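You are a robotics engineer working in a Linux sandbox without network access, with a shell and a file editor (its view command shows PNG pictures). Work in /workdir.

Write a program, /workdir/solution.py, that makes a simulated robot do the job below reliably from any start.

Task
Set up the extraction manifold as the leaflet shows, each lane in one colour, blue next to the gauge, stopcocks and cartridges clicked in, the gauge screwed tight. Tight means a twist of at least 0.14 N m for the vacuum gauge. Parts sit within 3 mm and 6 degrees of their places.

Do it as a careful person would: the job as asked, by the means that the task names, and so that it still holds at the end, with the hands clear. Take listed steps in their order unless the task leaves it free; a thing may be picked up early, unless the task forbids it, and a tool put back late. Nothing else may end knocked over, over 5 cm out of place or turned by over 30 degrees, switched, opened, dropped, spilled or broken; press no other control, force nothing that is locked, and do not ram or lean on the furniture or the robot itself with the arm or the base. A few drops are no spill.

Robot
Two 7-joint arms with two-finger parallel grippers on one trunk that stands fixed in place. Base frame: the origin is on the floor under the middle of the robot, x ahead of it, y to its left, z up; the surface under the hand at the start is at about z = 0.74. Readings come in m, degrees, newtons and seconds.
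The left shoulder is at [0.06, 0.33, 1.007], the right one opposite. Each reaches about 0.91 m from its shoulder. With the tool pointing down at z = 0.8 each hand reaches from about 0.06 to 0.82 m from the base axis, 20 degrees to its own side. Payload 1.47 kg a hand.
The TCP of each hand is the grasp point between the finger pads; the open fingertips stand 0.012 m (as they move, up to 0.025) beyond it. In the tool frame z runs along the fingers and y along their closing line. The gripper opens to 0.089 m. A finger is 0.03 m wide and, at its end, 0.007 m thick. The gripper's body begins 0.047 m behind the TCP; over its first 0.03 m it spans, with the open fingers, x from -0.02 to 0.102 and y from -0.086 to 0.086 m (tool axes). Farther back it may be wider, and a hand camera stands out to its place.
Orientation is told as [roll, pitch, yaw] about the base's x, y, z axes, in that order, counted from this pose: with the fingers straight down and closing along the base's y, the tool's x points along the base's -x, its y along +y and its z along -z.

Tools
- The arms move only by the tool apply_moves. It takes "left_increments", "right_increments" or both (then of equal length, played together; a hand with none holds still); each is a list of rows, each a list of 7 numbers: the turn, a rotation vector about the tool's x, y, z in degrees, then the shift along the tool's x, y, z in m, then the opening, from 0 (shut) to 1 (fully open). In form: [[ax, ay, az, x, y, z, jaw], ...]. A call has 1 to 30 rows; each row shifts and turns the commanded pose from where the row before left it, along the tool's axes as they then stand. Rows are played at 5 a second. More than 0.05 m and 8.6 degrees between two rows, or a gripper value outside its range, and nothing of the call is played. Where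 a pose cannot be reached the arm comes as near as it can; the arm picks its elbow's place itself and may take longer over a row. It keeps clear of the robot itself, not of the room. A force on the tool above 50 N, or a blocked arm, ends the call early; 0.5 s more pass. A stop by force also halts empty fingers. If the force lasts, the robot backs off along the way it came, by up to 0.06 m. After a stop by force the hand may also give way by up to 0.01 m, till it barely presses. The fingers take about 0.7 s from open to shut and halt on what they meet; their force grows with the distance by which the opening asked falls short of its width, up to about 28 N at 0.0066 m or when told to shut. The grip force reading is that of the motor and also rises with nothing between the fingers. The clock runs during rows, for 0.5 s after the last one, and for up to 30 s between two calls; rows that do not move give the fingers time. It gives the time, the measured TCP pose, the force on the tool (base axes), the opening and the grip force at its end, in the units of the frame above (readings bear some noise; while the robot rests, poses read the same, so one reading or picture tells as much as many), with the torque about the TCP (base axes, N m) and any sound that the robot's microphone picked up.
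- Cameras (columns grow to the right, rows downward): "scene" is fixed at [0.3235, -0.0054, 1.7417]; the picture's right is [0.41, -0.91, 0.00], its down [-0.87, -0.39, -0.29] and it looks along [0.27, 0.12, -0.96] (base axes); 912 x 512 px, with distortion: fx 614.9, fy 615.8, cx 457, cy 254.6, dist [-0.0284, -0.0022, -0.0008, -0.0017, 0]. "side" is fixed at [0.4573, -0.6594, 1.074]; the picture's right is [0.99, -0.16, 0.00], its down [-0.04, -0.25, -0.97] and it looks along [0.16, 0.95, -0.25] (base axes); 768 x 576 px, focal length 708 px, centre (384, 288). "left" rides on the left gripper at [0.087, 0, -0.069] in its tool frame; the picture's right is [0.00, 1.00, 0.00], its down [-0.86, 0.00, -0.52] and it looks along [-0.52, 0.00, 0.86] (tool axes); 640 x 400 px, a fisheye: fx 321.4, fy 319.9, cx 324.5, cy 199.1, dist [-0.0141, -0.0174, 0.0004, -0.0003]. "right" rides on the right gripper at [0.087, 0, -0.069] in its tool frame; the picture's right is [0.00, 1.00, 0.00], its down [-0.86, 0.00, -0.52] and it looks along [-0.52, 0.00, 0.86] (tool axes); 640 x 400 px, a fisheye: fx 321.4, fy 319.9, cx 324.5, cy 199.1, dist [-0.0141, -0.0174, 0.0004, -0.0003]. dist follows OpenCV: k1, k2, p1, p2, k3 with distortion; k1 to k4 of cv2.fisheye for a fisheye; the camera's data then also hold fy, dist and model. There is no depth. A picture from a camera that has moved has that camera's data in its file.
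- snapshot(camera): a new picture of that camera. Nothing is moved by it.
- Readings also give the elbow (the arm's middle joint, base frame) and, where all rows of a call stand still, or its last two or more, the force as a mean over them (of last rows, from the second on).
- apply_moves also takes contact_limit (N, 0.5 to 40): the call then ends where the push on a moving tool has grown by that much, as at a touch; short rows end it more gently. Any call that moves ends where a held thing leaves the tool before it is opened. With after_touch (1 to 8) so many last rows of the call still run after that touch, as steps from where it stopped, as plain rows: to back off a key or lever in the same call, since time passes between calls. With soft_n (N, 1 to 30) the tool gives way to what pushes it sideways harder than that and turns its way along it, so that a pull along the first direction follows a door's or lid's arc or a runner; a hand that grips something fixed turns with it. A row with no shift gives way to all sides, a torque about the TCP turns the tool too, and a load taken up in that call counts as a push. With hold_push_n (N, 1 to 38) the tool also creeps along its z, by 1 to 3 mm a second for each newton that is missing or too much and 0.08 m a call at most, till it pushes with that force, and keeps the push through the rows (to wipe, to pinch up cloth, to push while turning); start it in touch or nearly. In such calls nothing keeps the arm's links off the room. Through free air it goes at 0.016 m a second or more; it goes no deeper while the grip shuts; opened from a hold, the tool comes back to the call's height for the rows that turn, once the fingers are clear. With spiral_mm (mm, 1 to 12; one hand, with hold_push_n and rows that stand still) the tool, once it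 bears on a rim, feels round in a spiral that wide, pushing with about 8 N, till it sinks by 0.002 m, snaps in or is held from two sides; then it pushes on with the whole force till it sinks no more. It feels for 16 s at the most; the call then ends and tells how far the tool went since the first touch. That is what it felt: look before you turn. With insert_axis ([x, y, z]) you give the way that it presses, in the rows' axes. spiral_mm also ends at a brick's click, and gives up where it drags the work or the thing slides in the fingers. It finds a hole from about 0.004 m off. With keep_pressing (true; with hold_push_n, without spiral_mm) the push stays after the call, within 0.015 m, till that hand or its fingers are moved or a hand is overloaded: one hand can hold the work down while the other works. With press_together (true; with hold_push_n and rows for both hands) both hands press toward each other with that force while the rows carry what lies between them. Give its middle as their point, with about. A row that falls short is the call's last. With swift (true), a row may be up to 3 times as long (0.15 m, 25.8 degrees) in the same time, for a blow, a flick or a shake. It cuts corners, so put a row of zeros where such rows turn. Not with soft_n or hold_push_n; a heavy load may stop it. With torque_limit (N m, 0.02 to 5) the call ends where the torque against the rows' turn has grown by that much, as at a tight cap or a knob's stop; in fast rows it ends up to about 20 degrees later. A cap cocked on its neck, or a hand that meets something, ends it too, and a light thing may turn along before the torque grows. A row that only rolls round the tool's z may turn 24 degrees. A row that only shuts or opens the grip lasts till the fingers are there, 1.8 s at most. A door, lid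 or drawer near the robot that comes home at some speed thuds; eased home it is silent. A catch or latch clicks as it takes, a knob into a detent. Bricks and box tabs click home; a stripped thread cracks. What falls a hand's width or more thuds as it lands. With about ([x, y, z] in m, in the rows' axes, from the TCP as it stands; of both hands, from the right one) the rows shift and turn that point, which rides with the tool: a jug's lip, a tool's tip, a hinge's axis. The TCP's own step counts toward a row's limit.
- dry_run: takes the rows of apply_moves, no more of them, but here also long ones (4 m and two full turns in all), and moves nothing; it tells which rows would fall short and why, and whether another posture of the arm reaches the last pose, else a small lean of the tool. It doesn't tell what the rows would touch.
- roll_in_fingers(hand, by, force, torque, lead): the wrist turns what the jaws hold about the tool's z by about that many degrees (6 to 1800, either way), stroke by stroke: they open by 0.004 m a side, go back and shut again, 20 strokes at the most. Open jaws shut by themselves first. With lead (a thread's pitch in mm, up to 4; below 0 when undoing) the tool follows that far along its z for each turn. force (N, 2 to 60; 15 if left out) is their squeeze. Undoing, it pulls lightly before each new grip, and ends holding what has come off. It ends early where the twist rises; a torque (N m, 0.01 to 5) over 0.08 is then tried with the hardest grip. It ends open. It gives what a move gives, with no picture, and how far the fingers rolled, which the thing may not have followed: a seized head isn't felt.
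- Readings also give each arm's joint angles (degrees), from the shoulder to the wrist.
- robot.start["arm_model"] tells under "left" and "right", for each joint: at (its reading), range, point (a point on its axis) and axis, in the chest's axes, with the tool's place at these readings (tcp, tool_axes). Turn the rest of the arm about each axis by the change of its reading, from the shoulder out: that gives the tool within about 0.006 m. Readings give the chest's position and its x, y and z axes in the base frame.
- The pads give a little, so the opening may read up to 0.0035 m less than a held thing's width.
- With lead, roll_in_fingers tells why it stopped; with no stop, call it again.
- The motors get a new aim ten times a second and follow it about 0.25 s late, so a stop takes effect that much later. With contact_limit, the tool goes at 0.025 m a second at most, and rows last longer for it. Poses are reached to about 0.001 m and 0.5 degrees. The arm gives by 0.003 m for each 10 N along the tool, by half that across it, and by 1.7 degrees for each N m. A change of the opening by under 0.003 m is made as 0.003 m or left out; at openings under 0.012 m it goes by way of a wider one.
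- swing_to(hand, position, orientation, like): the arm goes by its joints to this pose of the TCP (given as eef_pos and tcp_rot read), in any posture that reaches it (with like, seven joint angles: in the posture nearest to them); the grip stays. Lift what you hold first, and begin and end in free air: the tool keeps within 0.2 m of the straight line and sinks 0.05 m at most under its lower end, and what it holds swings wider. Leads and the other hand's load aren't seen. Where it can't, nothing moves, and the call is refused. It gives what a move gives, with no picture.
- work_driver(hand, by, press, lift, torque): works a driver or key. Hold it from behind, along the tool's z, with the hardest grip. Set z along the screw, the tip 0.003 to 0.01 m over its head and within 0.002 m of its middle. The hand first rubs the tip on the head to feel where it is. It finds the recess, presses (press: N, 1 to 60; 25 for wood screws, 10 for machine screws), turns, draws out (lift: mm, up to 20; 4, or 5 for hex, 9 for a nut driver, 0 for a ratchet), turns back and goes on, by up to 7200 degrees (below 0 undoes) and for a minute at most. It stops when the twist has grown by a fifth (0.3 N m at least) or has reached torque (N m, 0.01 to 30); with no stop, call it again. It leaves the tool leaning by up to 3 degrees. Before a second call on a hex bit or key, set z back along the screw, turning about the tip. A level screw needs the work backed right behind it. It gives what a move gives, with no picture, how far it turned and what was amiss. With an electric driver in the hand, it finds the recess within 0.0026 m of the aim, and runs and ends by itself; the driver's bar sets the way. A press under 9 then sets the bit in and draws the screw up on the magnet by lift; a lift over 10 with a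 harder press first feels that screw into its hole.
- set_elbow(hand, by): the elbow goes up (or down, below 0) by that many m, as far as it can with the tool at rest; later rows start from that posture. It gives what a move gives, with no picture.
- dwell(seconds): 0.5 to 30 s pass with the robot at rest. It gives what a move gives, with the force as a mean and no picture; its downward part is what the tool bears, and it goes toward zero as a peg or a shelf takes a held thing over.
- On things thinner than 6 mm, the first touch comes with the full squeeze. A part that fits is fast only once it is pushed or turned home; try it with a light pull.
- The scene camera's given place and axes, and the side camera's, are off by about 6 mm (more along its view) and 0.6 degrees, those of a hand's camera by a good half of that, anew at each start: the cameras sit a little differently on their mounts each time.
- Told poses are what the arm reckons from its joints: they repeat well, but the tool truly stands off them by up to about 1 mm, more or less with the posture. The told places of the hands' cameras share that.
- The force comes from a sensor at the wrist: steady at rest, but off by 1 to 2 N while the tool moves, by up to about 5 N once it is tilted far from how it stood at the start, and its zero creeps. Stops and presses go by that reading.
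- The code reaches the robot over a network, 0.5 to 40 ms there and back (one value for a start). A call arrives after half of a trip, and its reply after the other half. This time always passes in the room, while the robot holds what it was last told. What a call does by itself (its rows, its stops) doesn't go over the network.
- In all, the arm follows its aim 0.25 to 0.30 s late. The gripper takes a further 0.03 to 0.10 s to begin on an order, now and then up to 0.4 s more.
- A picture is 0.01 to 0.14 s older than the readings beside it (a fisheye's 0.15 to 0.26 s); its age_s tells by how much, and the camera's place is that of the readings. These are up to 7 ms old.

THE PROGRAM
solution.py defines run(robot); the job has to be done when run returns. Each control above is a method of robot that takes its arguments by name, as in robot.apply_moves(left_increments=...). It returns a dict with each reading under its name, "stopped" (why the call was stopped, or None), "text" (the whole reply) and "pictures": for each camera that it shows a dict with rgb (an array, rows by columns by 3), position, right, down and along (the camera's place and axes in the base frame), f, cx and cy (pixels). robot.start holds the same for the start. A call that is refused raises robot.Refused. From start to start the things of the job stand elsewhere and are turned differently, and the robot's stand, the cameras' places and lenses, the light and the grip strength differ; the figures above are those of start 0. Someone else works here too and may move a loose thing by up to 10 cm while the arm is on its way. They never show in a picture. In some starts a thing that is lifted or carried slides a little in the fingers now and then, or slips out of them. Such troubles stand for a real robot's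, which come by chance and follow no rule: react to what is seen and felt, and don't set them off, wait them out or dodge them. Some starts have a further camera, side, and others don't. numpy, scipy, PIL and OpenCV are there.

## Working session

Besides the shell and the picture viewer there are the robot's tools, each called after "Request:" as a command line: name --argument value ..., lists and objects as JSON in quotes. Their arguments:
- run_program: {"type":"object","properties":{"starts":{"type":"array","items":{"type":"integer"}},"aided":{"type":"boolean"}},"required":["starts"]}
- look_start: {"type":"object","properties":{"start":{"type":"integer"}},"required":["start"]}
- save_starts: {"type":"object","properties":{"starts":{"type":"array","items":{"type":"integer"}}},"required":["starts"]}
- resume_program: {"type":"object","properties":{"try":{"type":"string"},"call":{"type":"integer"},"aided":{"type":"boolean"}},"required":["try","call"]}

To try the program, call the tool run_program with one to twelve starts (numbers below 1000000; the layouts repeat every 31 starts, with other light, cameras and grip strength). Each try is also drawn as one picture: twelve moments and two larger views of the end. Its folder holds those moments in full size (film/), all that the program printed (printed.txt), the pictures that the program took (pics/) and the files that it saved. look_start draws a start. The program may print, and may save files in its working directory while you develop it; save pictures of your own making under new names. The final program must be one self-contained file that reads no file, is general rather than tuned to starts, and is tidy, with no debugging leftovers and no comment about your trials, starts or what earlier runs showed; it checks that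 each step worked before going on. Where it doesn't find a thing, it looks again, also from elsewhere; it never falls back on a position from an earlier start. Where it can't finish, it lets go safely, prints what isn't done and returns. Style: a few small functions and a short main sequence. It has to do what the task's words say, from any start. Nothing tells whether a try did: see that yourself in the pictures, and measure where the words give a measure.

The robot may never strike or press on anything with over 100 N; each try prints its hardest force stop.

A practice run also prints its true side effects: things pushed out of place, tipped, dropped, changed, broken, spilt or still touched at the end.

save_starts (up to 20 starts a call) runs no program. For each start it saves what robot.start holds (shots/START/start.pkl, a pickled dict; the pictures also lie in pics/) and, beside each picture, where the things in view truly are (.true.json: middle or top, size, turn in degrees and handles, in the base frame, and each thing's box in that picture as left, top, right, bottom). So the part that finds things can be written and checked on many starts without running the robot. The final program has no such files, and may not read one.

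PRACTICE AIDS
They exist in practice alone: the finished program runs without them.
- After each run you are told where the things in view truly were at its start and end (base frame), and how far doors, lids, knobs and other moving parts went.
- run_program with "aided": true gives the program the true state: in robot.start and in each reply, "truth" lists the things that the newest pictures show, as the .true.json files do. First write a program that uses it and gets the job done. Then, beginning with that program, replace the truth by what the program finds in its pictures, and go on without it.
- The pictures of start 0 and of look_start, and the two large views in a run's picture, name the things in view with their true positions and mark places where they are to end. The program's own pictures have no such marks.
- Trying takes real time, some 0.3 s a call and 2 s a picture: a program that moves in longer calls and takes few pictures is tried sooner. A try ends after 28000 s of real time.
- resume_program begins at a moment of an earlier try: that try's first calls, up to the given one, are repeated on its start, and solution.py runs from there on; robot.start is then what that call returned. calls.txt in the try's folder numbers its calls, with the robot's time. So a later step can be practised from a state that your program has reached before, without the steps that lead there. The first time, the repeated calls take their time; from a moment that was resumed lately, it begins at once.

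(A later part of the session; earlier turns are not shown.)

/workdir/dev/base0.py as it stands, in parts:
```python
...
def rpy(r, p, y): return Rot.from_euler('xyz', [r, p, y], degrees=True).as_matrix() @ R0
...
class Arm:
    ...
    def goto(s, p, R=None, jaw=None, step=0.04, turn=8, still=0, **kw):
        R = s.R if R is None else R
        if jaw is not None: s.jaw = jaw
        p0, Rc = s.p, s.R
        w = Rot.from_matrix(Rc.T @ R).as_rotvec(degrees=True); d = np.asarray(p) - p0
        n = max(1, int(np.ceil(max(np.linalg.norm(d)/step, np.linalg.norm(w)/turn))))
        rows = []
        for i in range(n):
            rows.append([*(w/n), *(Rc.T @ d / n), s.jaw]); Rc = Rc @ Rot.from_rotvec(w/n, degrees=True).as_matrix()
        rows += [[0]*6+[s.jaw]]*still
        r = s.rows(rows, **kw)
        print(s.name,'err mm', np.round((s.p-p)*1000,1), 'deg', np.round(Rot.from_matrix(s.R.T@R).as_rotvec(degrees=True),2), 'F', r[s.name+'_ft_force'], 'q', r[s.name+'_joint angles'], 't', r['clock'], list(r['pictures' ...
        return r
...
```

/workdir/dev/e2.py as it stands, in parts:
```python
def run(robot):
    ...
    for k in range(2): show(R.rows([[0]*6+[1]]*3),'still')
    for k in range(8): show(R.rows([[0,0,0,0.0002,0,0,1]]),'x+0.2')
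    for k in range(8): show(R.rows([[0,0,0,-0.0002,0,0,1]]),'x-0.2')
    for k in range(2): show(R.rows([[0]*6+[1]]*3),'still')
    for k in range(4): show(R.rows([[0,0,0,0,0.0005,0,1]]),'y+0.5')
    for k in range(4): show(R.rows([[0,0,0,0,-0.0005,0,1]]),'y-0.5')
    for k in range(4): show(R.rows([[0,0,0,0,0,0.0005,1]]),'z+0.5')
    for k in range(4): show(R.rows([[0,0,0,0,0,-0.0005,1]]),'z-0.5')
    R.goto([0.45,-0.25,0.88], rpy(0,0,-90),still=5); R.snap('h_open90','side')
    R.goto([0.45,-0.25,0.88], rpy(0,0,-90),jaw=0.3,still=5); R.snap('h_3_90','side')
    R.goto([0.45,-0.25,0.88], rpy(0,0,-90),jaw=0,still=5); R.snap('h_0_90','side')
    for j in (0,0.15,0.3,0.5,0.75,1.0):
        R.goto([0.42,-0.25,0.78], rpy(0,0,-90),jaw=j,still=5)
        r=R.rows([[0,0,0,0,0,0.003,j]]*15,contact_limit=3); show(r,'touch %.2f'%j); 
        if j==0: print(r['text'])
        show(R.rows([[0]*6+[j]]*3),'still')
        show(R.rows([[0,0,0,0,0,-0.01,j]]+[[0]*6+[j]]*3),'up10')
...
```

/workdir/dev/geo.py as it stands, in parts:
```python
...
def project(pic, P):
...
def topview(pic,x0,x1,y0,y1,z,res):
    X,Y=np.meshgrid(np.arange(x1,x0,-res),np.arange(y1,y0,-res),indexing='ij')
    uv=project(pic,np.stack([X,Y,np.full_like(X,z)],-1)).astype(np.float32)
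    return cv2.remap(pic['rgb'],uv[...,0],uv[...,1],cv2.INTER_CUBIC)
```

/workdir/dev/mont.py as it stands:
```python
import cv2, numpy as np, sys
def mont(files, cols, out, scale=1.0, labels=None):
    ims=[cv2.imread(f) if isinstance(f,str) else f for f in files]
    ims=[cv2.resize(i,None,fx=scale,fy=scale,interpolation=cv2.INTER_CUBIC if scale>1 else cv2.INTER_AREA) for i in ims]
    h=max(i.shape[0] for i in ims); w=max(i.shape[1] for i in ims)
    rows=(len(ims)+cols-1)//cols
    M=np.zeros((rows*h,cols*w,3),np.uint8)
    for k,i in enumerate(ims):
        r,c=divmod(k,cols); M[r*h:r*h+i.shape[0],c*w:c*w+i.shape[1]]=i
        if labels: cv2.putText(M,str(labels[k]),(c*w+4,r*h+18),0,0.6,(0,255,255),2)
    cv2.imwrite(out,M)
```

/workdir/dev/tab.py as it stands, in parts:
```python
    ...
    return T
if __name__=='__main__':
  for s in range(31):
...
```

```bash
cd /workdir; d=$(ls -d runs/* | tail -1); echo $d; grep -v "^left_\|^chest" $d/printed.txt | cut -c1-170 | head -105
```

```text
runs/004_start0
right err mm [ 0.  -0.2  0.2] deg [0.  0.1 0.1] F [-0.1, -0.1, 0.0] q [80.2, -17.2, -67.3, 139.0, -21.0, 49.7, -152.4] t 2.6 []
still [0.45, -0.2502, 0.8802] [0.0, -0.1, 0.1] [0.1, 0.0, 0.0] 0.0889 3.7
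still [0.45, -0.2502, 0.8802] [0.0, -0.1, 0.1] [0.2, -0.1, -0.3] 0.0889 4.8
x+0.2 [0.45, -0.2502, 0.8802] [0.0, -0.1, 0.1] [-0.1, -0.2, 0.1] 0.0889 5.6
x+0.2 [0.45, -0.2502, 0.8802] [0.0, -0.1, 0.1] [-0.2, 0.0, -0.1] 0.0889 6.3
x+0.2 [0.45, -0.2502, 0.8802] [0.0, -0.1, 0.1] [0.3, -0.2, -0.2] 0.0889 7.0
x+0.2 [0.45, -0.2502, 0.8802] [0.0, -0.1, 0.1] [0.0, -0.1, -0.2] 0.0889 7.7
x+0.2 [0.4483, -0.2499, 0.8801] [0.0, -0.1, 0.1] [0.1, -0.1, 0.2] 0.0889 8.4
x+0.2 [0.4484, -0.2499, 0.8802] [0.0, -0.1, 0.1] [-0.1, 0.1, 0.0] 0.0889 9.2
x+0.2 [0.4484, -0.2499, 0.8801] [0.0, -0.1, 0.1] [-0.2, -0.2, 0.1] 0.0889 9.9
x+0.2 [0.4484, -0.2499, 0.8801] [0.0, -0.1, 0.1] [-0.1, -0.1, -0.1] 0.0889 10.6
x-0.2 [0.4484, -0.2499, 0.8801] [0.0, -0.1, 0.1] [0.0, 0.2, 0.0] 0.0889 11.3
x-0.2 [0.4484, -0.2499, 0.8801] [0.0, -0.1, 0.1] [-0.3, 0.3, 0.0] 0.0889 12.1
x-0.2 [0.4484, -0.2499, 0.8801] [0.0, -0.1, 0.1] [0.0, -0.2, 0.2] 0.0889 12.8
x-0.2 [0.4484, -0.2499, 0.8801] [0.0, -0.1, 0.1] [-0.1, 0.0, -0.1] 0.0889 13.5
x-0.2 [0.4493, -0.2496, 0.8805] [0.1, -0.1, 0.0] [0.1, -0.2, -0.2] 0.0889 14.2
x-0.2 [0.4493, -0.2496, 0.8804] [0.0, -0.1, 0.1] [-0.2, 0.1, 0.0] 0.0889 14.9
x-0.2 [0.4493, -0.2496, 0.8804] [0.0, -0.1, 0.1] [0.4, 0.0, -0.1] 0.0889 15.7
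x-0.2 [0.4499, -0.2506, 0.8802] [0.0, -0.1, 0.0] [0.1, 0.0, -0.2] 0.0889 16.4
still [0.4498, -0.2505, 0.8802] [0.0, -0.1, 0.1] [0.2, -0.2, 0.0] 0.0889 17.5
still [0.4498, -0.2505, 0.8802] [0.0, -0.1, 0.1] [0.0, -0.2, -0.1] 0.0889 18.6
y+0.5 [0.4494, -0.2495, 0.8802] [0.0, -0.1, 0.1] [0.2, 0.0, 0.0] 0.0889 19.4
y+0.5 [0.4504, -0.2493, 0.8802] [0.0, -0.1, 0.0] [-0.2, 0.0, 0.0] 0.0889 20.1
y+0.5 [0.4501, -0.2481, 0.8803] [0.0, -0.1, 0.1] [0.1, 0.3, 0.2] 0.0889 20.8
y+0.5 [0.45, -0.2482, 0.8802] [0.0, -0.1, 0.1] [0.0, 0.0, -0.2] 0.0889 21.5
y-0.5 [0.45, -0.2482, 0.8803] [0.0, -0.1, 0.1] [0.1, 0.0, -0.1] 0.0889 22.2
y-0.5 [0.4502, -0.2494, 0.8803] [0.0, -0.1, 0.0] [0.2, -0.1, -0.1] 0.0889 23.0
y-0.5 [0.4503, -0.2493, 0.8804] [0.0, -0.1, 0.0] [0.1, 0.2, -0.1] 0.0889 23.7
y-0.5 [0.4494, -0.2497, 0.8801] [0.0, -0.1, 0.1] [-0.1, 0.3, 0.2] 0.0889 24.4
z+0.5 [0.4499, -0.2505, 0.8793] [0.0, -0.1, 0.0] [0.1, -0.1, -0.3] 0.0889 25.1
z+0.5 [0.4499, -0.2504, 0.8794] [0.0, -0.1, 0.0] [-0.1, -0.2, -0.2] 0.0889 25.9
z+0.5 [0.4498, -0.2507, 0.8782] [0.0, -0.1, 0.0] [0.1, -0.2, 0.0] 0.0889 26.6
z+0.5 [0.4498, -0.2506, 0.8783] [0.0, -0.1, 0.1] [0.1, -0.2, 0.1] 0.0889 27.3
z-0.5 [0.4498, -0.2506, 0.8783] [0.0, -0.1, 0.0] [0.2, -0.1, -0.2] 0.0889 28.0
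z-0.5 [0.4499, -0.2503, 0.8795] [0.0, -0.1, 0.1] [0.0, -0.1, -0.1] 0.0889 28.7
z-0.5 [0.4499, -0.2503, 0.8794] [0.0, -0.1, 0.0] [0.0, -0.2, -0.2] 0.0889 29.5
z-0.5 [0.4498, -0.2502, 0.8803] [0.0, -0.1, 0.1] [0.2, -0.2, 0.1] 0.0889 30.2
right err mm [ 0.3  0.2 -0.2] deg [-0.2 -0.  -0.1] F [0.0, -0.2, -0.3] q [63.1, -10.0, -51.0, 139.2, -10.5, 47.8, -70.3] t 34.1 []
right err mm [ 0.2 -0.1 -0.4] deg [-0.2 -0.  -0.1] F [0.1, 0.0, -0.2] q [63.0, -10.0, -50.9, 139.2, -10.5, 47.8, -70.3] t 35.8 []
right err mm [-0.2 -0.4  0.7] deg [ 0.2 -0.2 -0.1] F [0.1, 0.1, 0.1] q [65.8, -11.5, -53.7, 139.6, -12.4, 47.7, -68.9] t 37.6 []
right err mm [-0.5  0.   0.1] deg [-0.   0.4 -0. ] F [0.2, 0.0, 0.3] q [68.2, 5.4, -54.2, 149.8, 8.8, 27.5, -83.7] t 39.7 []
STOPPED stopped in row 7 (right hand): the force on the tool changed by as much as was asked; the commanded pose now lies on the row's line, as far along as the tool got
touch 0.00 [0.42, -0.2498, 0.7647] [0.0, -0.3, -90.1] [0.0, -0.5, 0.6] 0.0 41.7
clock: 41.7
right_eef_pos: [0.42, -0.2498, 0.7647]
right_tcp_rot: [0.0, -0.3, -90.1]
right_ft_force: [0.0, -0.5, 0.6]
right_torque: [0.04, 0.02, -0.01]
right_grip_width: 0.0
right_finger_force: 23.0
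right_joint angles: [65.1, 9.8, -49.7, 149.5, 16.9, 25.2, -89.5]
right_elbow: [0.1311, -0.2711, 1.29]
right joints allow a turn about the tool's z of: [300.0, -90.0]
stopped in row 7 (right hand): the force on the tool changed by as much as was asked; the commanded pose now lies on the row's line, as far along as the tool got
still [0.4199, -0.2498, 0.7647] [0.0, -0.4, -90.1] [0.2, -0.3, 0.3] 0.0 42.8
up10 [0.4199, -0.2498, 0.7745] [0.0, -0.4, -90.1] [-0.2, -0.2, -0.2] 0.0 44.1
right err mm [-0.6 -0.6  0.2] deg [ 0.2 -0.3 -0. ] F [0.0, -0.3, -0.1] q [67.3, 4.9, -53.6, 150.2, 9.2, 26.9, -84.3] t 45.9 []
STOPPED stopped in row 7 (right hand): the force on the tool changed by as much as was asked; the commanded pose now lies on the row's line, as far along as the tool got
touch 0.15 [0.4203, -0.2507, 0.7654] [0.2, 0.2, -90.0] [-0.1, 0.0, 0.8] 0.013 47.7
still [0.4201, -0.2506, 0.7655] [0.2, 0.2, -90.0] [0.3, 0.0, 0.5] 0.013 48.9
up10 [0.4198, -0.2506, 0.7757] [0.2, 0.3, -90.0] [0.0, 0.1, 0.1] 0.013 50.2
right err mm [-0.2 -0.4 -0.2] deg [-0.2 -0.  -0. ] F [-0.2, -0.2, -0.2] q [66.7, 5.4, -52.9, 149.6, 9.5, 27.7, -84.5] t 51.9 []
STOPPED stopped in row 7 (right hand): the force on the tool changed by as much as was asked; the commanded pose now lies on the row's line, as far along as the tool got
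touch 0.30 [0.4202, -0.2499, 0.7656] [-0.2, 0.0, -90.0] [-0.1, -0.3, 0.4] 0.0266 53.7
still [0.4202, -0.2499, 0.7656] [-0.2, 0.0, -90.0] [0.0, -0.3, 0.3] 0.0266 54.9
up10 [0.4195, -0.2501, 0.7754] [-0.2, 0.1, -90.0] [-0.1, 0.2, -0.3] 0.0266 56.2
right err mm [ 0.6  0.4 -0.6] deg [-0.   0.4 -0. ] F [-0.1, 0.0, 0.1] q [66.5, 5.6, -52.4, 149.6, 8.9, 27.4, -83.7] t 57.9 []
STOPPED stopped in row 7 (right hand): the force on the tool changed by as much as was asked; the commanded pose now lies on the row's line, as far along as the tool got
touch 0.50 [0.4214, -0.2497, 0.764] [0.0, -0.4, -90.1] [-0.1, -0.3, 1.1] 0.0439 59.9
still [0.4213, -0.2496, 0.764] [0.0, -0.4, -90.0] [0.5, -0.1, 0.5] 0.0439 61.0
up10 [0.4201, -0.2502, 0.7738] [0.0, -0.4, -90.0] [0.3, -0.1, -0.1] 0.0439 62.3
right err mm [0.4 0.4 0.3] deg [ 0.2 -0.2 -0. ] F [0.0, 0.2, 0.1] q [65.7, 5.0, -51.9, 149.9, 9.0, 27.0, -84.1] t 64.0 []
STOPPED stopped in row 9 (right hand): the force on the tool changed by as much as was asked; the commanded pose now lies on the row's line, as far along as the tool got
touch 0.75 [0.4207, -0.2498, 0.76] [0.2, 0.2, -90.0] [0.2, -0.2, 1.4] 0.067 66.3
still [0.4205, -0.2497, 0.76] [0.2, 0.2, -90.0] [0.5, -0.2, 0.9] 0.067 67.4
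up10 [0.42, -0.2495, 0.7699] [0.2, 0.2, -90.0] [-0.1, -0.3, 0.5] 0.067 68.7
right err mm [ 0.5 -0.1 -0.3] deg [-0.1 -0.1  0.2] F [-0.1, 0.1, 0.0] q [65.0, 5.3, -51.2, 149.6, 9.2, 27.5, -84.5] t 70.4 []
STOPPED stopped in row 11 (right hand): the force on the tool changed by as much as was asked; the commanded pose now lies on the row's line, as far along as the tool got
touch 1.00 [0.4206, -0.2501, 0.7528] [-0.1, 0.0, -89.8] [-0.1, -0.3, 0.9] 0.0889 73.1
still [0.4206, -0.2501, 0.7528] [-0.1, 0.0, -89.8] [-0.2, 0.0, 0.9] 0.0889 74.2
up10 [0.4204, -0.2502, 0.7621] [-0.1, 0.1, -89.8] [0.2, 0.0, 0.1] 0.0889 75.6
right err mm [0.1 0.5 0.9] deg [-0.1 -0.1  0.2] F [0.3, 0.3, -0.1] q [48.0, -37.1, -41.2, 135.3, -24.1, 75.6, -70.8] t 77.6 []
left err mm [ 0.3  0.2 -0.4] deg [0.  0.  0.1] F [0.0, -0.2, -0.3] q [31.5, 17.3, -20.9, 95.7, 6.5, 68.2, -170.8] t 80.0 []
left err mm [-0.1 -0.8 -0.4] deg [0.  0.  0.1] F [-0.2, -0.2, -0.1] q [23.6, 38.0, -18.0, 71.2, 11.5, 72.5, -174.2] t 81.7 []
left err mm [-0.1  0.1  0.5] deg [-0.1  0.2 -0.1] F [0.1, -0.2, -0.2] q [5.0, 46.5, 21.4, 62.7, -16.0, 73.2, -175.4] t 83.4 []
left err mm [11.  -0.4  0.3] deg [ 0.1  -0.03 29.2 ] F [0.0, -0.1, -0.2] q [-17.4, 80.5, 99.8, 61.7, -86.2, 103.2, -175.3] t 85.5 []
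left err mm [ 11.1 -68.2 -29.5] deg [-4.00e-02  1.40e-01  5.92e+01] F [0.2, -0.2, -0.3] q [-17.3, 83.0, 104.1, 62.0, -90.3, 105.6, -175.3] t 87.0 []
left err mm [  31.2 -167.9  -30. ] deg [ 0.   0.  99.2] F [0.0, -0.1, -0.3] q [-17.3, 83.0, 103.9, 62.0, -90.3, 105.6, -175.3] t 87.8 []
left err mm [ 71.2 -68.  -49.9] deg [  0.    0.  139.2] F [0.0, -0.1, -0.4] q [-17.3, 83.0, 103.9, 62.0, -90.3, 105.6, -175.3] t 88.5 []
left err mm [0.2 0.2 0. ] deg [ 0.2 -0.   0.1] F [-0.1, -0.3, -0.3] q [-37.8, 82.7, 108.0, 79.2, -85.7, 109.0, -26.5] t 93.4 []
left err mm [-0.5 -0.3 -0.6] deg [-0.3  0.   0. ] F [0.1, -0.3, -0.2] q [-57.0, 91.5, 113.0, 129.5, -76.4, 108.6, 4.4] t 95.8 []
left err mm [0.2 0.3 0.1] deg [-0.2  0.   0. ] F [0.0, -0.3, -0.1] q [-60.8, 86.9, 105.2, 132.2, -77.3, 99.3, 92.8] t 99.3 []
left err mm [-0.1  0.3  0.6] deg [-0.1  0.   0.1] F [-0.2, -0.2, -0.2] q [-67.9, 60.2, 101.6, 132.8, -60.3, 77.9, 174.9] t 102.8 []
left err mm [1.  1.9 3.4] deg [ -0.78  -0.2  -13.8 ] F [-0.1, -0.3, -0.2] q [-154.1, 3.2, 173.8, 139.1, 0.6, 44.3, 175.4] t 105.0 []
left err mm [-1.   0.   0.7] deg [-0.3  0.1 -0.2] F [-0.2, -0.1, -0.2] q [-145.4, 2.2, 136.5, 126.8, -1.4, 54.8, 161.8] t 106.7 []
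left err mm [0.2 1.1 0.1] deg [ 0.2 -0.   0.1] F [-0.1, -0.3, -0.3] q [-163.9, -46.9, 136.2, 75.2, 32.3, 70.3, 131.0] t 109.0 []
left err mm [-0.1  0.6  0.2] deg [-0.1 -0.1  0. ] F [-0.1, -0.2, -0.1] q [-163.6, -48.9, 136.6, 77.1, 34.1, 67.2, 59.9] t 112.0 []
left err mm [0.  0.  0.3] deg [-0.1 -0.3  0.4] F [0.0, -0.1, -0.2] q [-162.8, -47.3, 134.5, 75.6, 33.8, 70.5, -29.4] t 115.5 []
left err mm [-0.3  0.2  0.4] deg [ 0.2  0.  -0.2] F [-0.2, -0.4, -0.4] q [-163.4, -49.3, 136.0, 76.9, 34.7, 67.7, -100.6] t 118.4 []
```

```bash
cd /workdir; cat > dev/v1.py <<'E'
import sys; sys.path.insert(0,'dev')
from mont import *; from geo import *
from base0 import rpy
def ortho(pic,o,u,v,ur,vr,res):
    U,V=np.meshgrid(np.arange(ur[0],ur[1],res),np.arange(vr[0],vr[1],res))
    uv=project(pic,o+U[...,None]*u+V[...,None]*v).astype(np.float32)
    im=cv2.remap(pic['rgb'],uv[...,0],uv[...,1],cv2.INTER_CUBIC)[...,::-1].copy()
    im=(255*(im/255.)**0.6).astype(np.uint8)
    for a in np.arange(np.ceil(ur[0]*50)/50,ur[1],0.02):
        x=int((a-ur[0])/res); cv2.line(im,(x,0),(x,im.shape[0]),(0,200,255) if abs(a)>1e-6 else (0,0,255),1); cv2.putText(im,'%d'%round(a*1000),(x+1,im.shape[0]-5),0,0.35,(255,0,0))
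    for a in np.arange(np.ceil(vr[0]*50)/50,vr[1],0.02):
        y=int((a-vr[0])/res); cv2.line(im,(0,y),(im.shape[1],y),(0,200,255) if abs(a)>1e-6 else (0,0,255),1); cv2.putText(im,'%d'%round(a*1000),(2,y-2),0,0.35,(255,0,0))
    return im
if __name__=='__main__':
  ims=[]
  for t,y in (('h_open',0),('h_open90',-90),('h_3_90',-90),('h_0_90',-90)):
    pic=pickle.load(open(f'runs/004_start0/snap_{t}.pkl','rb'))['pictures']['side']
    R=rpy(0,0,y); u=R[:,0] if y==0 else R[:,1]
    ims.append(ortho(pic,np.array([0.45,-0.25,0.88]),u,R[:,2],(-0.12,0.2) if y==0 else (-0.16,0.16),(-0.25,0.04),0.0004))
  mont(ims,2,'view/a.png')
E
python3 dev/v1.py
```

```text
(no output)
```

View /workdir/view/a.png

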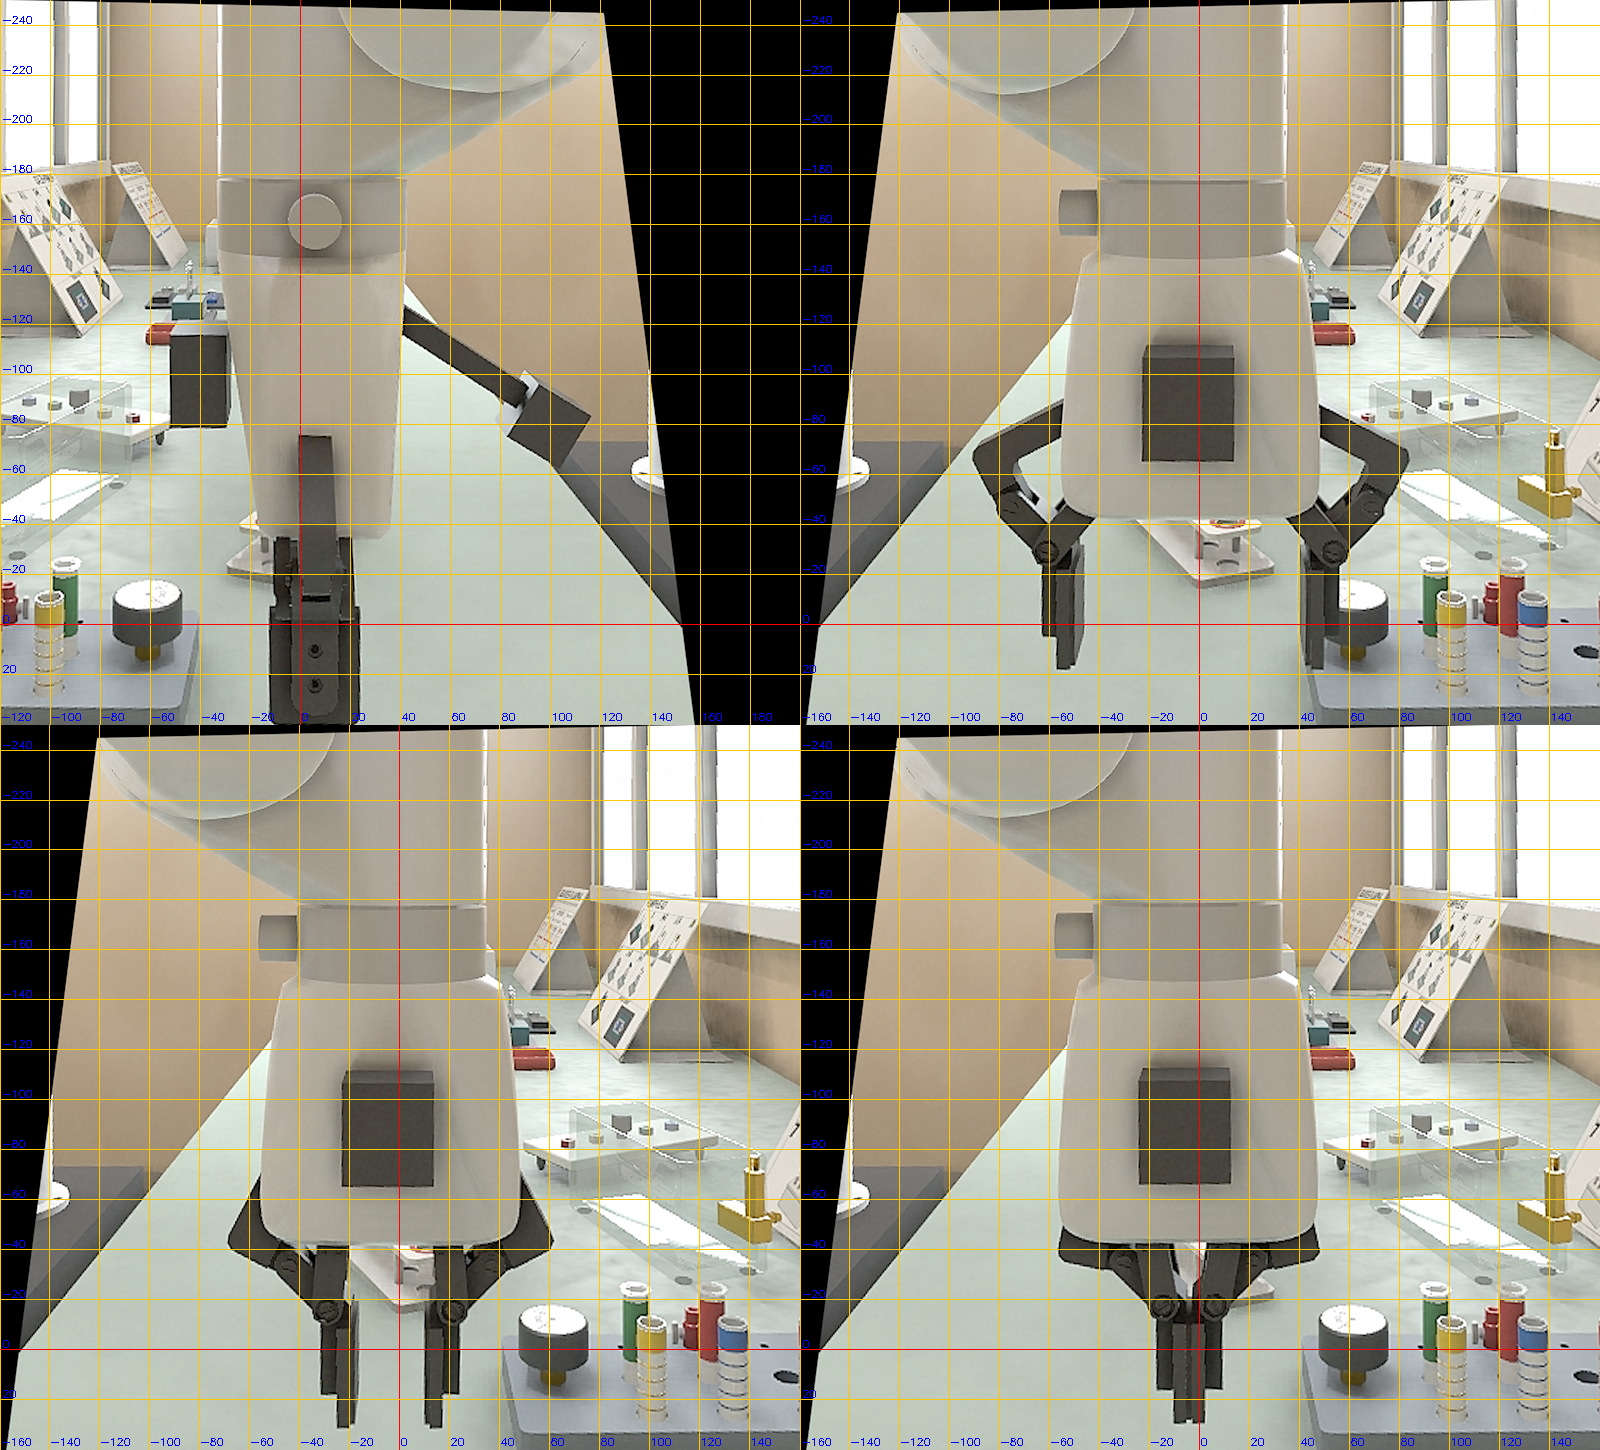

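```bash
cd /workdir; cat > dev/cal0.py <<'E'
import sys; sys.path.insert(0,'dev')
from mont import *; from geo import *
from scipy.optimize import least_squares
HUE={'red':0,'yellow':24,'green':66,'blue':108}
def cmask(rgb,c):
    h=cv2.cvtColor(rgb,cv2.COLOR_RGB2HSV).astype(int); d=abs((h[...,0]-HUE[c]+90)%180-90)
    return ((d<14)&(h[...,1]>80)&(h[...,2]>30)).astype(np.uint8)
def load(t,run='004'): return list(pickle.load(open(f'runs/{run}_start0/snap_{t}.pkl','rb'))['pictures'].values())[0]
def corr(pic,x):
    p=dict(pic); R=np.array([pic['right'],pic['down'],pic['along']]).T
    p['position']=pic['position']+R@x[:3]; R=R@Rot.from_rotvec(x[3:6]).as_matrix()
    p['right'],p['down'],p['along']=R.T; return p
def ring(pic,c,P):
    res=0.0002; w=0.025
    im=topview(pic,P[0]-w,P[0]+w,P[1]-w,P[1]+w,P[2],res); m=cmask(im,c)
    cs,_=cv2.findContours(m,0,1)
    if not cs: return None
    k=max(cs,key=cv2.contourArea)[:,0].astype(float)
    A=np.c_[2*k,np.ones(len(k))]; s=np.linalg.lstsq(A,(k**2).sum(1),rcond=None)[0]; r=np.sqrt(s[2]+s[0]**2+s[1]**2)
    e=np.std(np.hypot(*(k-s[:2]).T))*res
    Q=np.array([P[0]+w-s[1]*res,P[1]+w-s[0]*res,P[2]])
    return Q,r*res,e
if __name__=='__main__':
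    obs=[]; C=['blue','green','yellow','red']; P0=[]
    for j,(tags,c0,yaw,z) in enumerate(((['r0','r1','r2','r3'],(0.44,0.191),114,0.781),)):
        for i,c in enumerate(C):
            s=[0.069,0.032,-0.032,-0.069][i]; P=np.array([c0[0]+s*np.cos(np.radians(yaw)),c0[1]+s*np.sin(np.radians(yaw)),z]); P0.append(P)
            for t in tags:
                pic=load(t); o=ring(pic,c,P)
                if o: print(t,c,np.round(o[0],4),'%.4f %.5f'%o[1:])
                if o and o[2]<0.0003: obs.append((pic,j*4+i,project(pic,o[0])))
    def f(x):
        return np.r_[np.concatenate([project(corr(p,x),x[6+3*i:9+3*i])-uv for p,i,uv in obs]),x[:3]/0.003*0.3,x[3:6]/0.006*0.3]
    r=least_squares(f,np.r_[np.zeros(6),np.ravel(P0)],x_scale=1e-3)
    print(np.round(r.x[:3]*1000,2),np.round(np.degrees(r.x[3:6]),2),np.round(r.fun,2)); P=r.x[6:].reshape(-1,3); print(P.round(4),np.linalg.norm(np.diff(P,axis=0),axis=1))
    np.save('dev/cal_left0.npy',r.x[:6])
E
python3 dev/cal0.py
```

```text
r0 blue [0.4114 0.2521 0.781 ] 0.0135 0.00010
r1 blue [0.417  0.2589 0.781 ] 0.0136 0.00009
r2 blue [0.4107 0.2648 0.781 ] 0.0136 0.00007
r3 blue [0.4065 0.2631 0.781 ] 0.0138 0.00007
r0 green [0.4266 0.2173 0.781 ] 0.0118 0.00141
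r1 green [0.4323 0.2241 0.781 ] 0.0132 0.00010
r2 green [0.4259 0.2299 0.781 ] 0.0133 0.00009
r3 green [0.4218 0.228  0.781 ] 0.0135 0.00008
r0 yellow [0.4548 0.1531 0.781 ] 0.0139 0.00007
r1 yellow [0.4604 0.1598 0.781 ] 0.0140 0.00008
r2 yellow [0.4542 0.1651 0.781 ] 0.0121 0.00231
r3 yellow [0.4499 0.1632 0.781 ] 0.0141 0.00033
r0 red [0.4701 0.1182 0.781 ] 0.0136 0.00007
r1 red [0.4757 0.1248 0.781 ] 0.0137 0.00009
r2 red [0.4692 0.1308 0.781 ] 0.0137 0.00012
r3 red [0.4653 0.1282 0.781 ] 0.0138 0.00010
[-2.31  3.    2.65] [-0.43  0.14  0.14] [-0.18  0.13 -0.14  0.06  0.07 -0.28 -0.46  0.15  0.01  0.05  0.09 -0.05
 -0.05 -0.01  0.12  0.13  0.12 -0.1  -0.03  0.03  0.21  0.13  0.07  0.08
  0.19 -0.27 -0.23  0.3   0.27 -0.38  0.12  0.12]
[[0.4108 0.2594 0.7795]
 [0.4262 0.2242 0.7796]
 [0.4544 0.1591 0.7793]
 [0.4699 0.1239 0.7799]] [0.03841813 0.0709398  0.03849244]
```

```bash
cd /workdir; cat > dev/m1.py <<'E'
from cal0 import *
x=np.load('dev/cal_left0.npy')
def ortho(pic,o,u,v,ur,vr,res,g=0.01):
    U,V=np.meshgrid(np.arange(ur[0],ur[1],res),np.arange(vr[0],vr[1],res))
    uv=project(pic,o+U[...,None]*u+V[...,None]*v).astype(np.float32)
    im=cv2.remap(pic['rgb'],uv[...,0],uv[...,1],cv2.INTER_CUBIC)[...,::-1].copy()
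    im=cv2.normalize(im,None,0,255,cv2.NORM_MINMAX)
    for a in np.arange(np.ceil(ur[0]/g)*g,ur[1],g):
        for b in np.arange(np.ceil(vr[0]/g)*g,vr[1],g):
            cv2.drawMarker(im,(int(round((a-ur[0])/res)),int(round((b-vr[0])/res))),(255,0,255) if abs(a*b)>1e-9 else (0,0,255),0,5)
        cv2.putText(im,'%d'%round(a*1000),(int((a-ur[0])/res)-8,10),0,0.33,(0,255,255))
    for b in np.arange(np.ceil(vr[0]/g)*g,vr[1],g): cv2.putText(im,'%d'%round(b*1000),(2,int((b-vr[0])/res)+3),0,0.33,(0,255,255))
    return im
def frame(c,yaw):
    a=np.radians(yaw); return np.array(c),np.array([np.cos(a),np.sin(a),0]),np.array([np.sin(a),-np.cos(a),0])
Z=np.array([0,0,1.])
if __name__=='__main__':
    C=['blue','green','yellow','red']
    o,u,v=frame((0.688,0.467,0.772),28)
    for i,c in enumerate(C):
        for t in ['l0','l1','l2','l3']:
            pic=corr(load(t),x); r=ring(pic,c,o+u*[0.074,0.0355,-0.0355,-0.074][i]); 
            if r: print(c,t,r[0].round(4),'%.4f %.5f'%r[1:])
    ims=[]
    ims.append(ortho(corr(load('l3'),x),o-0.004*Z,u,v,(-0.13,0.13),(-0.06,0.06),0.0003))
    o,u,v=frame((0.4403,0.1916,0.780),113.6)
    ims.append(ortho(corr(load('r2'),x),o,u,v,(-0.13,0.13),(-0.06,0.06),0.0003))
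    ims.append(ortho(corr(load('r2'),x),o-0.032*Z,u,v,(-0.13,0.13),(-0.06,0.06),0.0003))
    o,u,v=frame((0.683,0.221,0.7405),-73); o=o-0.023*u
    ims.append(ortho(corr(load('t0'),x),o,u,v,(-0.11,0.15),(-0.06,0.06),0.0003))
    ims.append(ortho(corr(load('t6'),x),o,u,v,(-0.11,0.15),(-0.06,0.06),0.0003))
    ims.append(ortho(corr(load('t0'),x),o+0.095*Z,u,v,(-0.11,0.15),(-0.06,0.06),0.0003))
    ims.append(ortho(corr(load('t6'),x),o+0.095*Z,u,v,(-0.11,0.15),(-0.06,0.06),0.0003))
    ims.append(ortho(corr(load('t1'),x),o,u,-Z,(-0.11,0.15),(-0.12,0.0),0.0003))
    mont(ims,2,'view/a.png')
E
PYTHONPATH=dev python3 dev/m1.py
```

```text
Traceback (most recent call last):
  File "/workdir/dev/m1.py", line 1, in <module>
    from cal0 import *
  File "/workdir/dev/cal0.py", line 2, in <module>
    from mont import *; from geo import *
    ^^^^^^^^^^^^^^^^^^
  File "/workdir/dev/mont.py", line 1, in <module>
    import cv2, numpy as np, sys
ModuleNotFoundError: No module named 'cv2'
```

View /workdir/view/a.png

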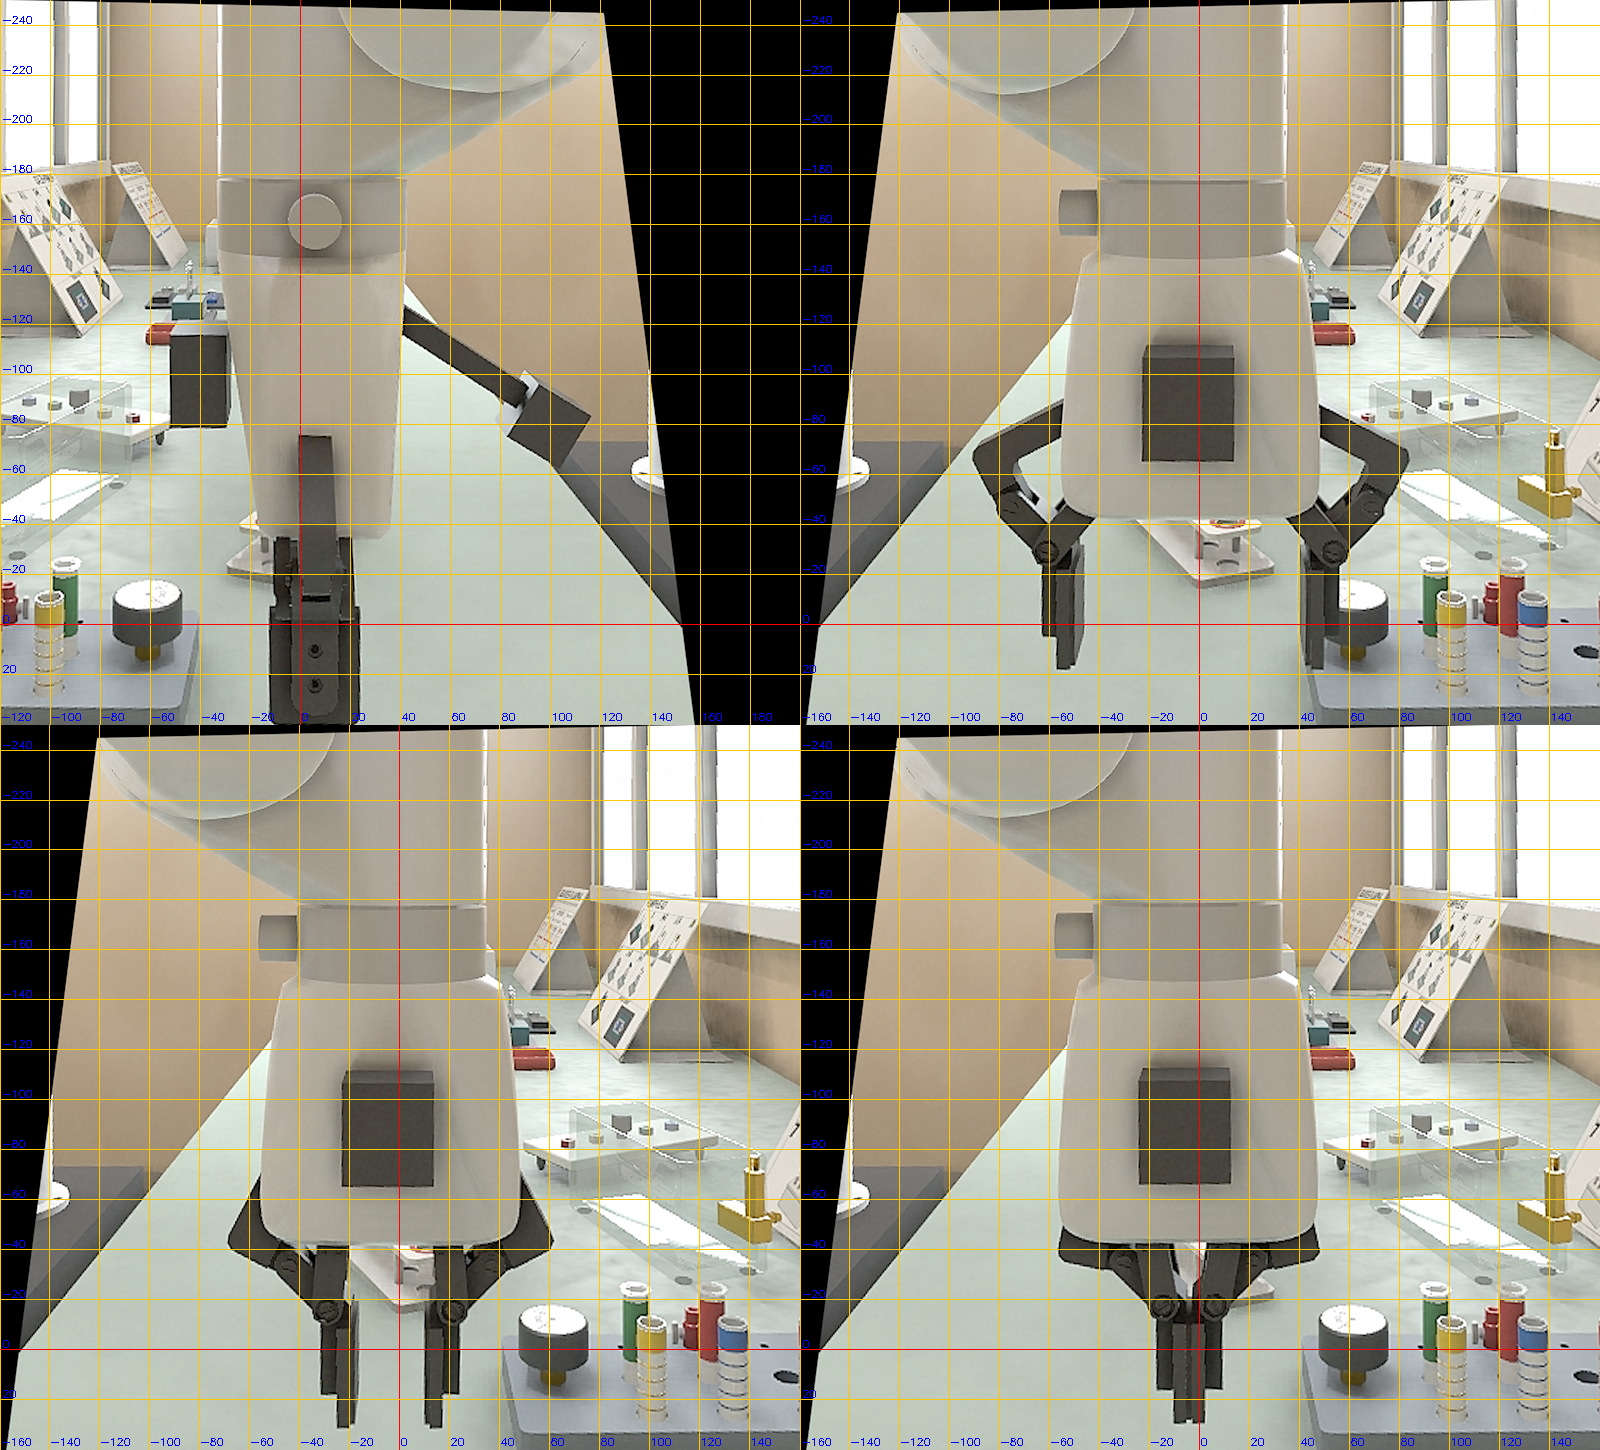

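```bash
cd /workdir; rm view/a.png; python3 dev/m1.py
```

```text
blue l0 [0.7562 0.5027 0.772 ] 0.0093 0.00108
blue l1 [0.7547 0.5017 0.772 ] 0.0091 0.00072
blue l2 [0.7529 0.5035 0.772 ] 0.0081 0.00013
blue l3 [0.7539 0.5048 0.772 ] 0.0093 0.00107
green l0 [0.7217 0.484  0.772 ] 0.0087 0.00077
green l1 [0.72   0.4829 0.772 ] 0.0087 0.00061
green l2 [0.7185 0.4849 0.772 ] 0.0079 0.00026
green l3 [0.7194 0.4864 0.772 ] 0.0087 0.00082
yellow l0 [0.6578 0.45   0.772 ] 0.0090 0.00037
yellow l1 [0.656  0.4491 0.772 ] 0.0097 0.00099
yellow l2 [0.6552 0.4508 0.772 ] 0.0094 0.00079
yellow l3 [0.6556 0.4522 0.772 ] 0.0094 0.00067
red l0 [0.6234 0.4317 0.772 ] 0.0087 0.00042
red l1 [0.6215 0.4308 0.772 ] 0.0100 0.00121
red l2 [0.6209 0.4324 0.772 ] 0.0096 0.00112
red l3 [0.6211 0.4336 0.772 ] 0.0094 0.00092
```

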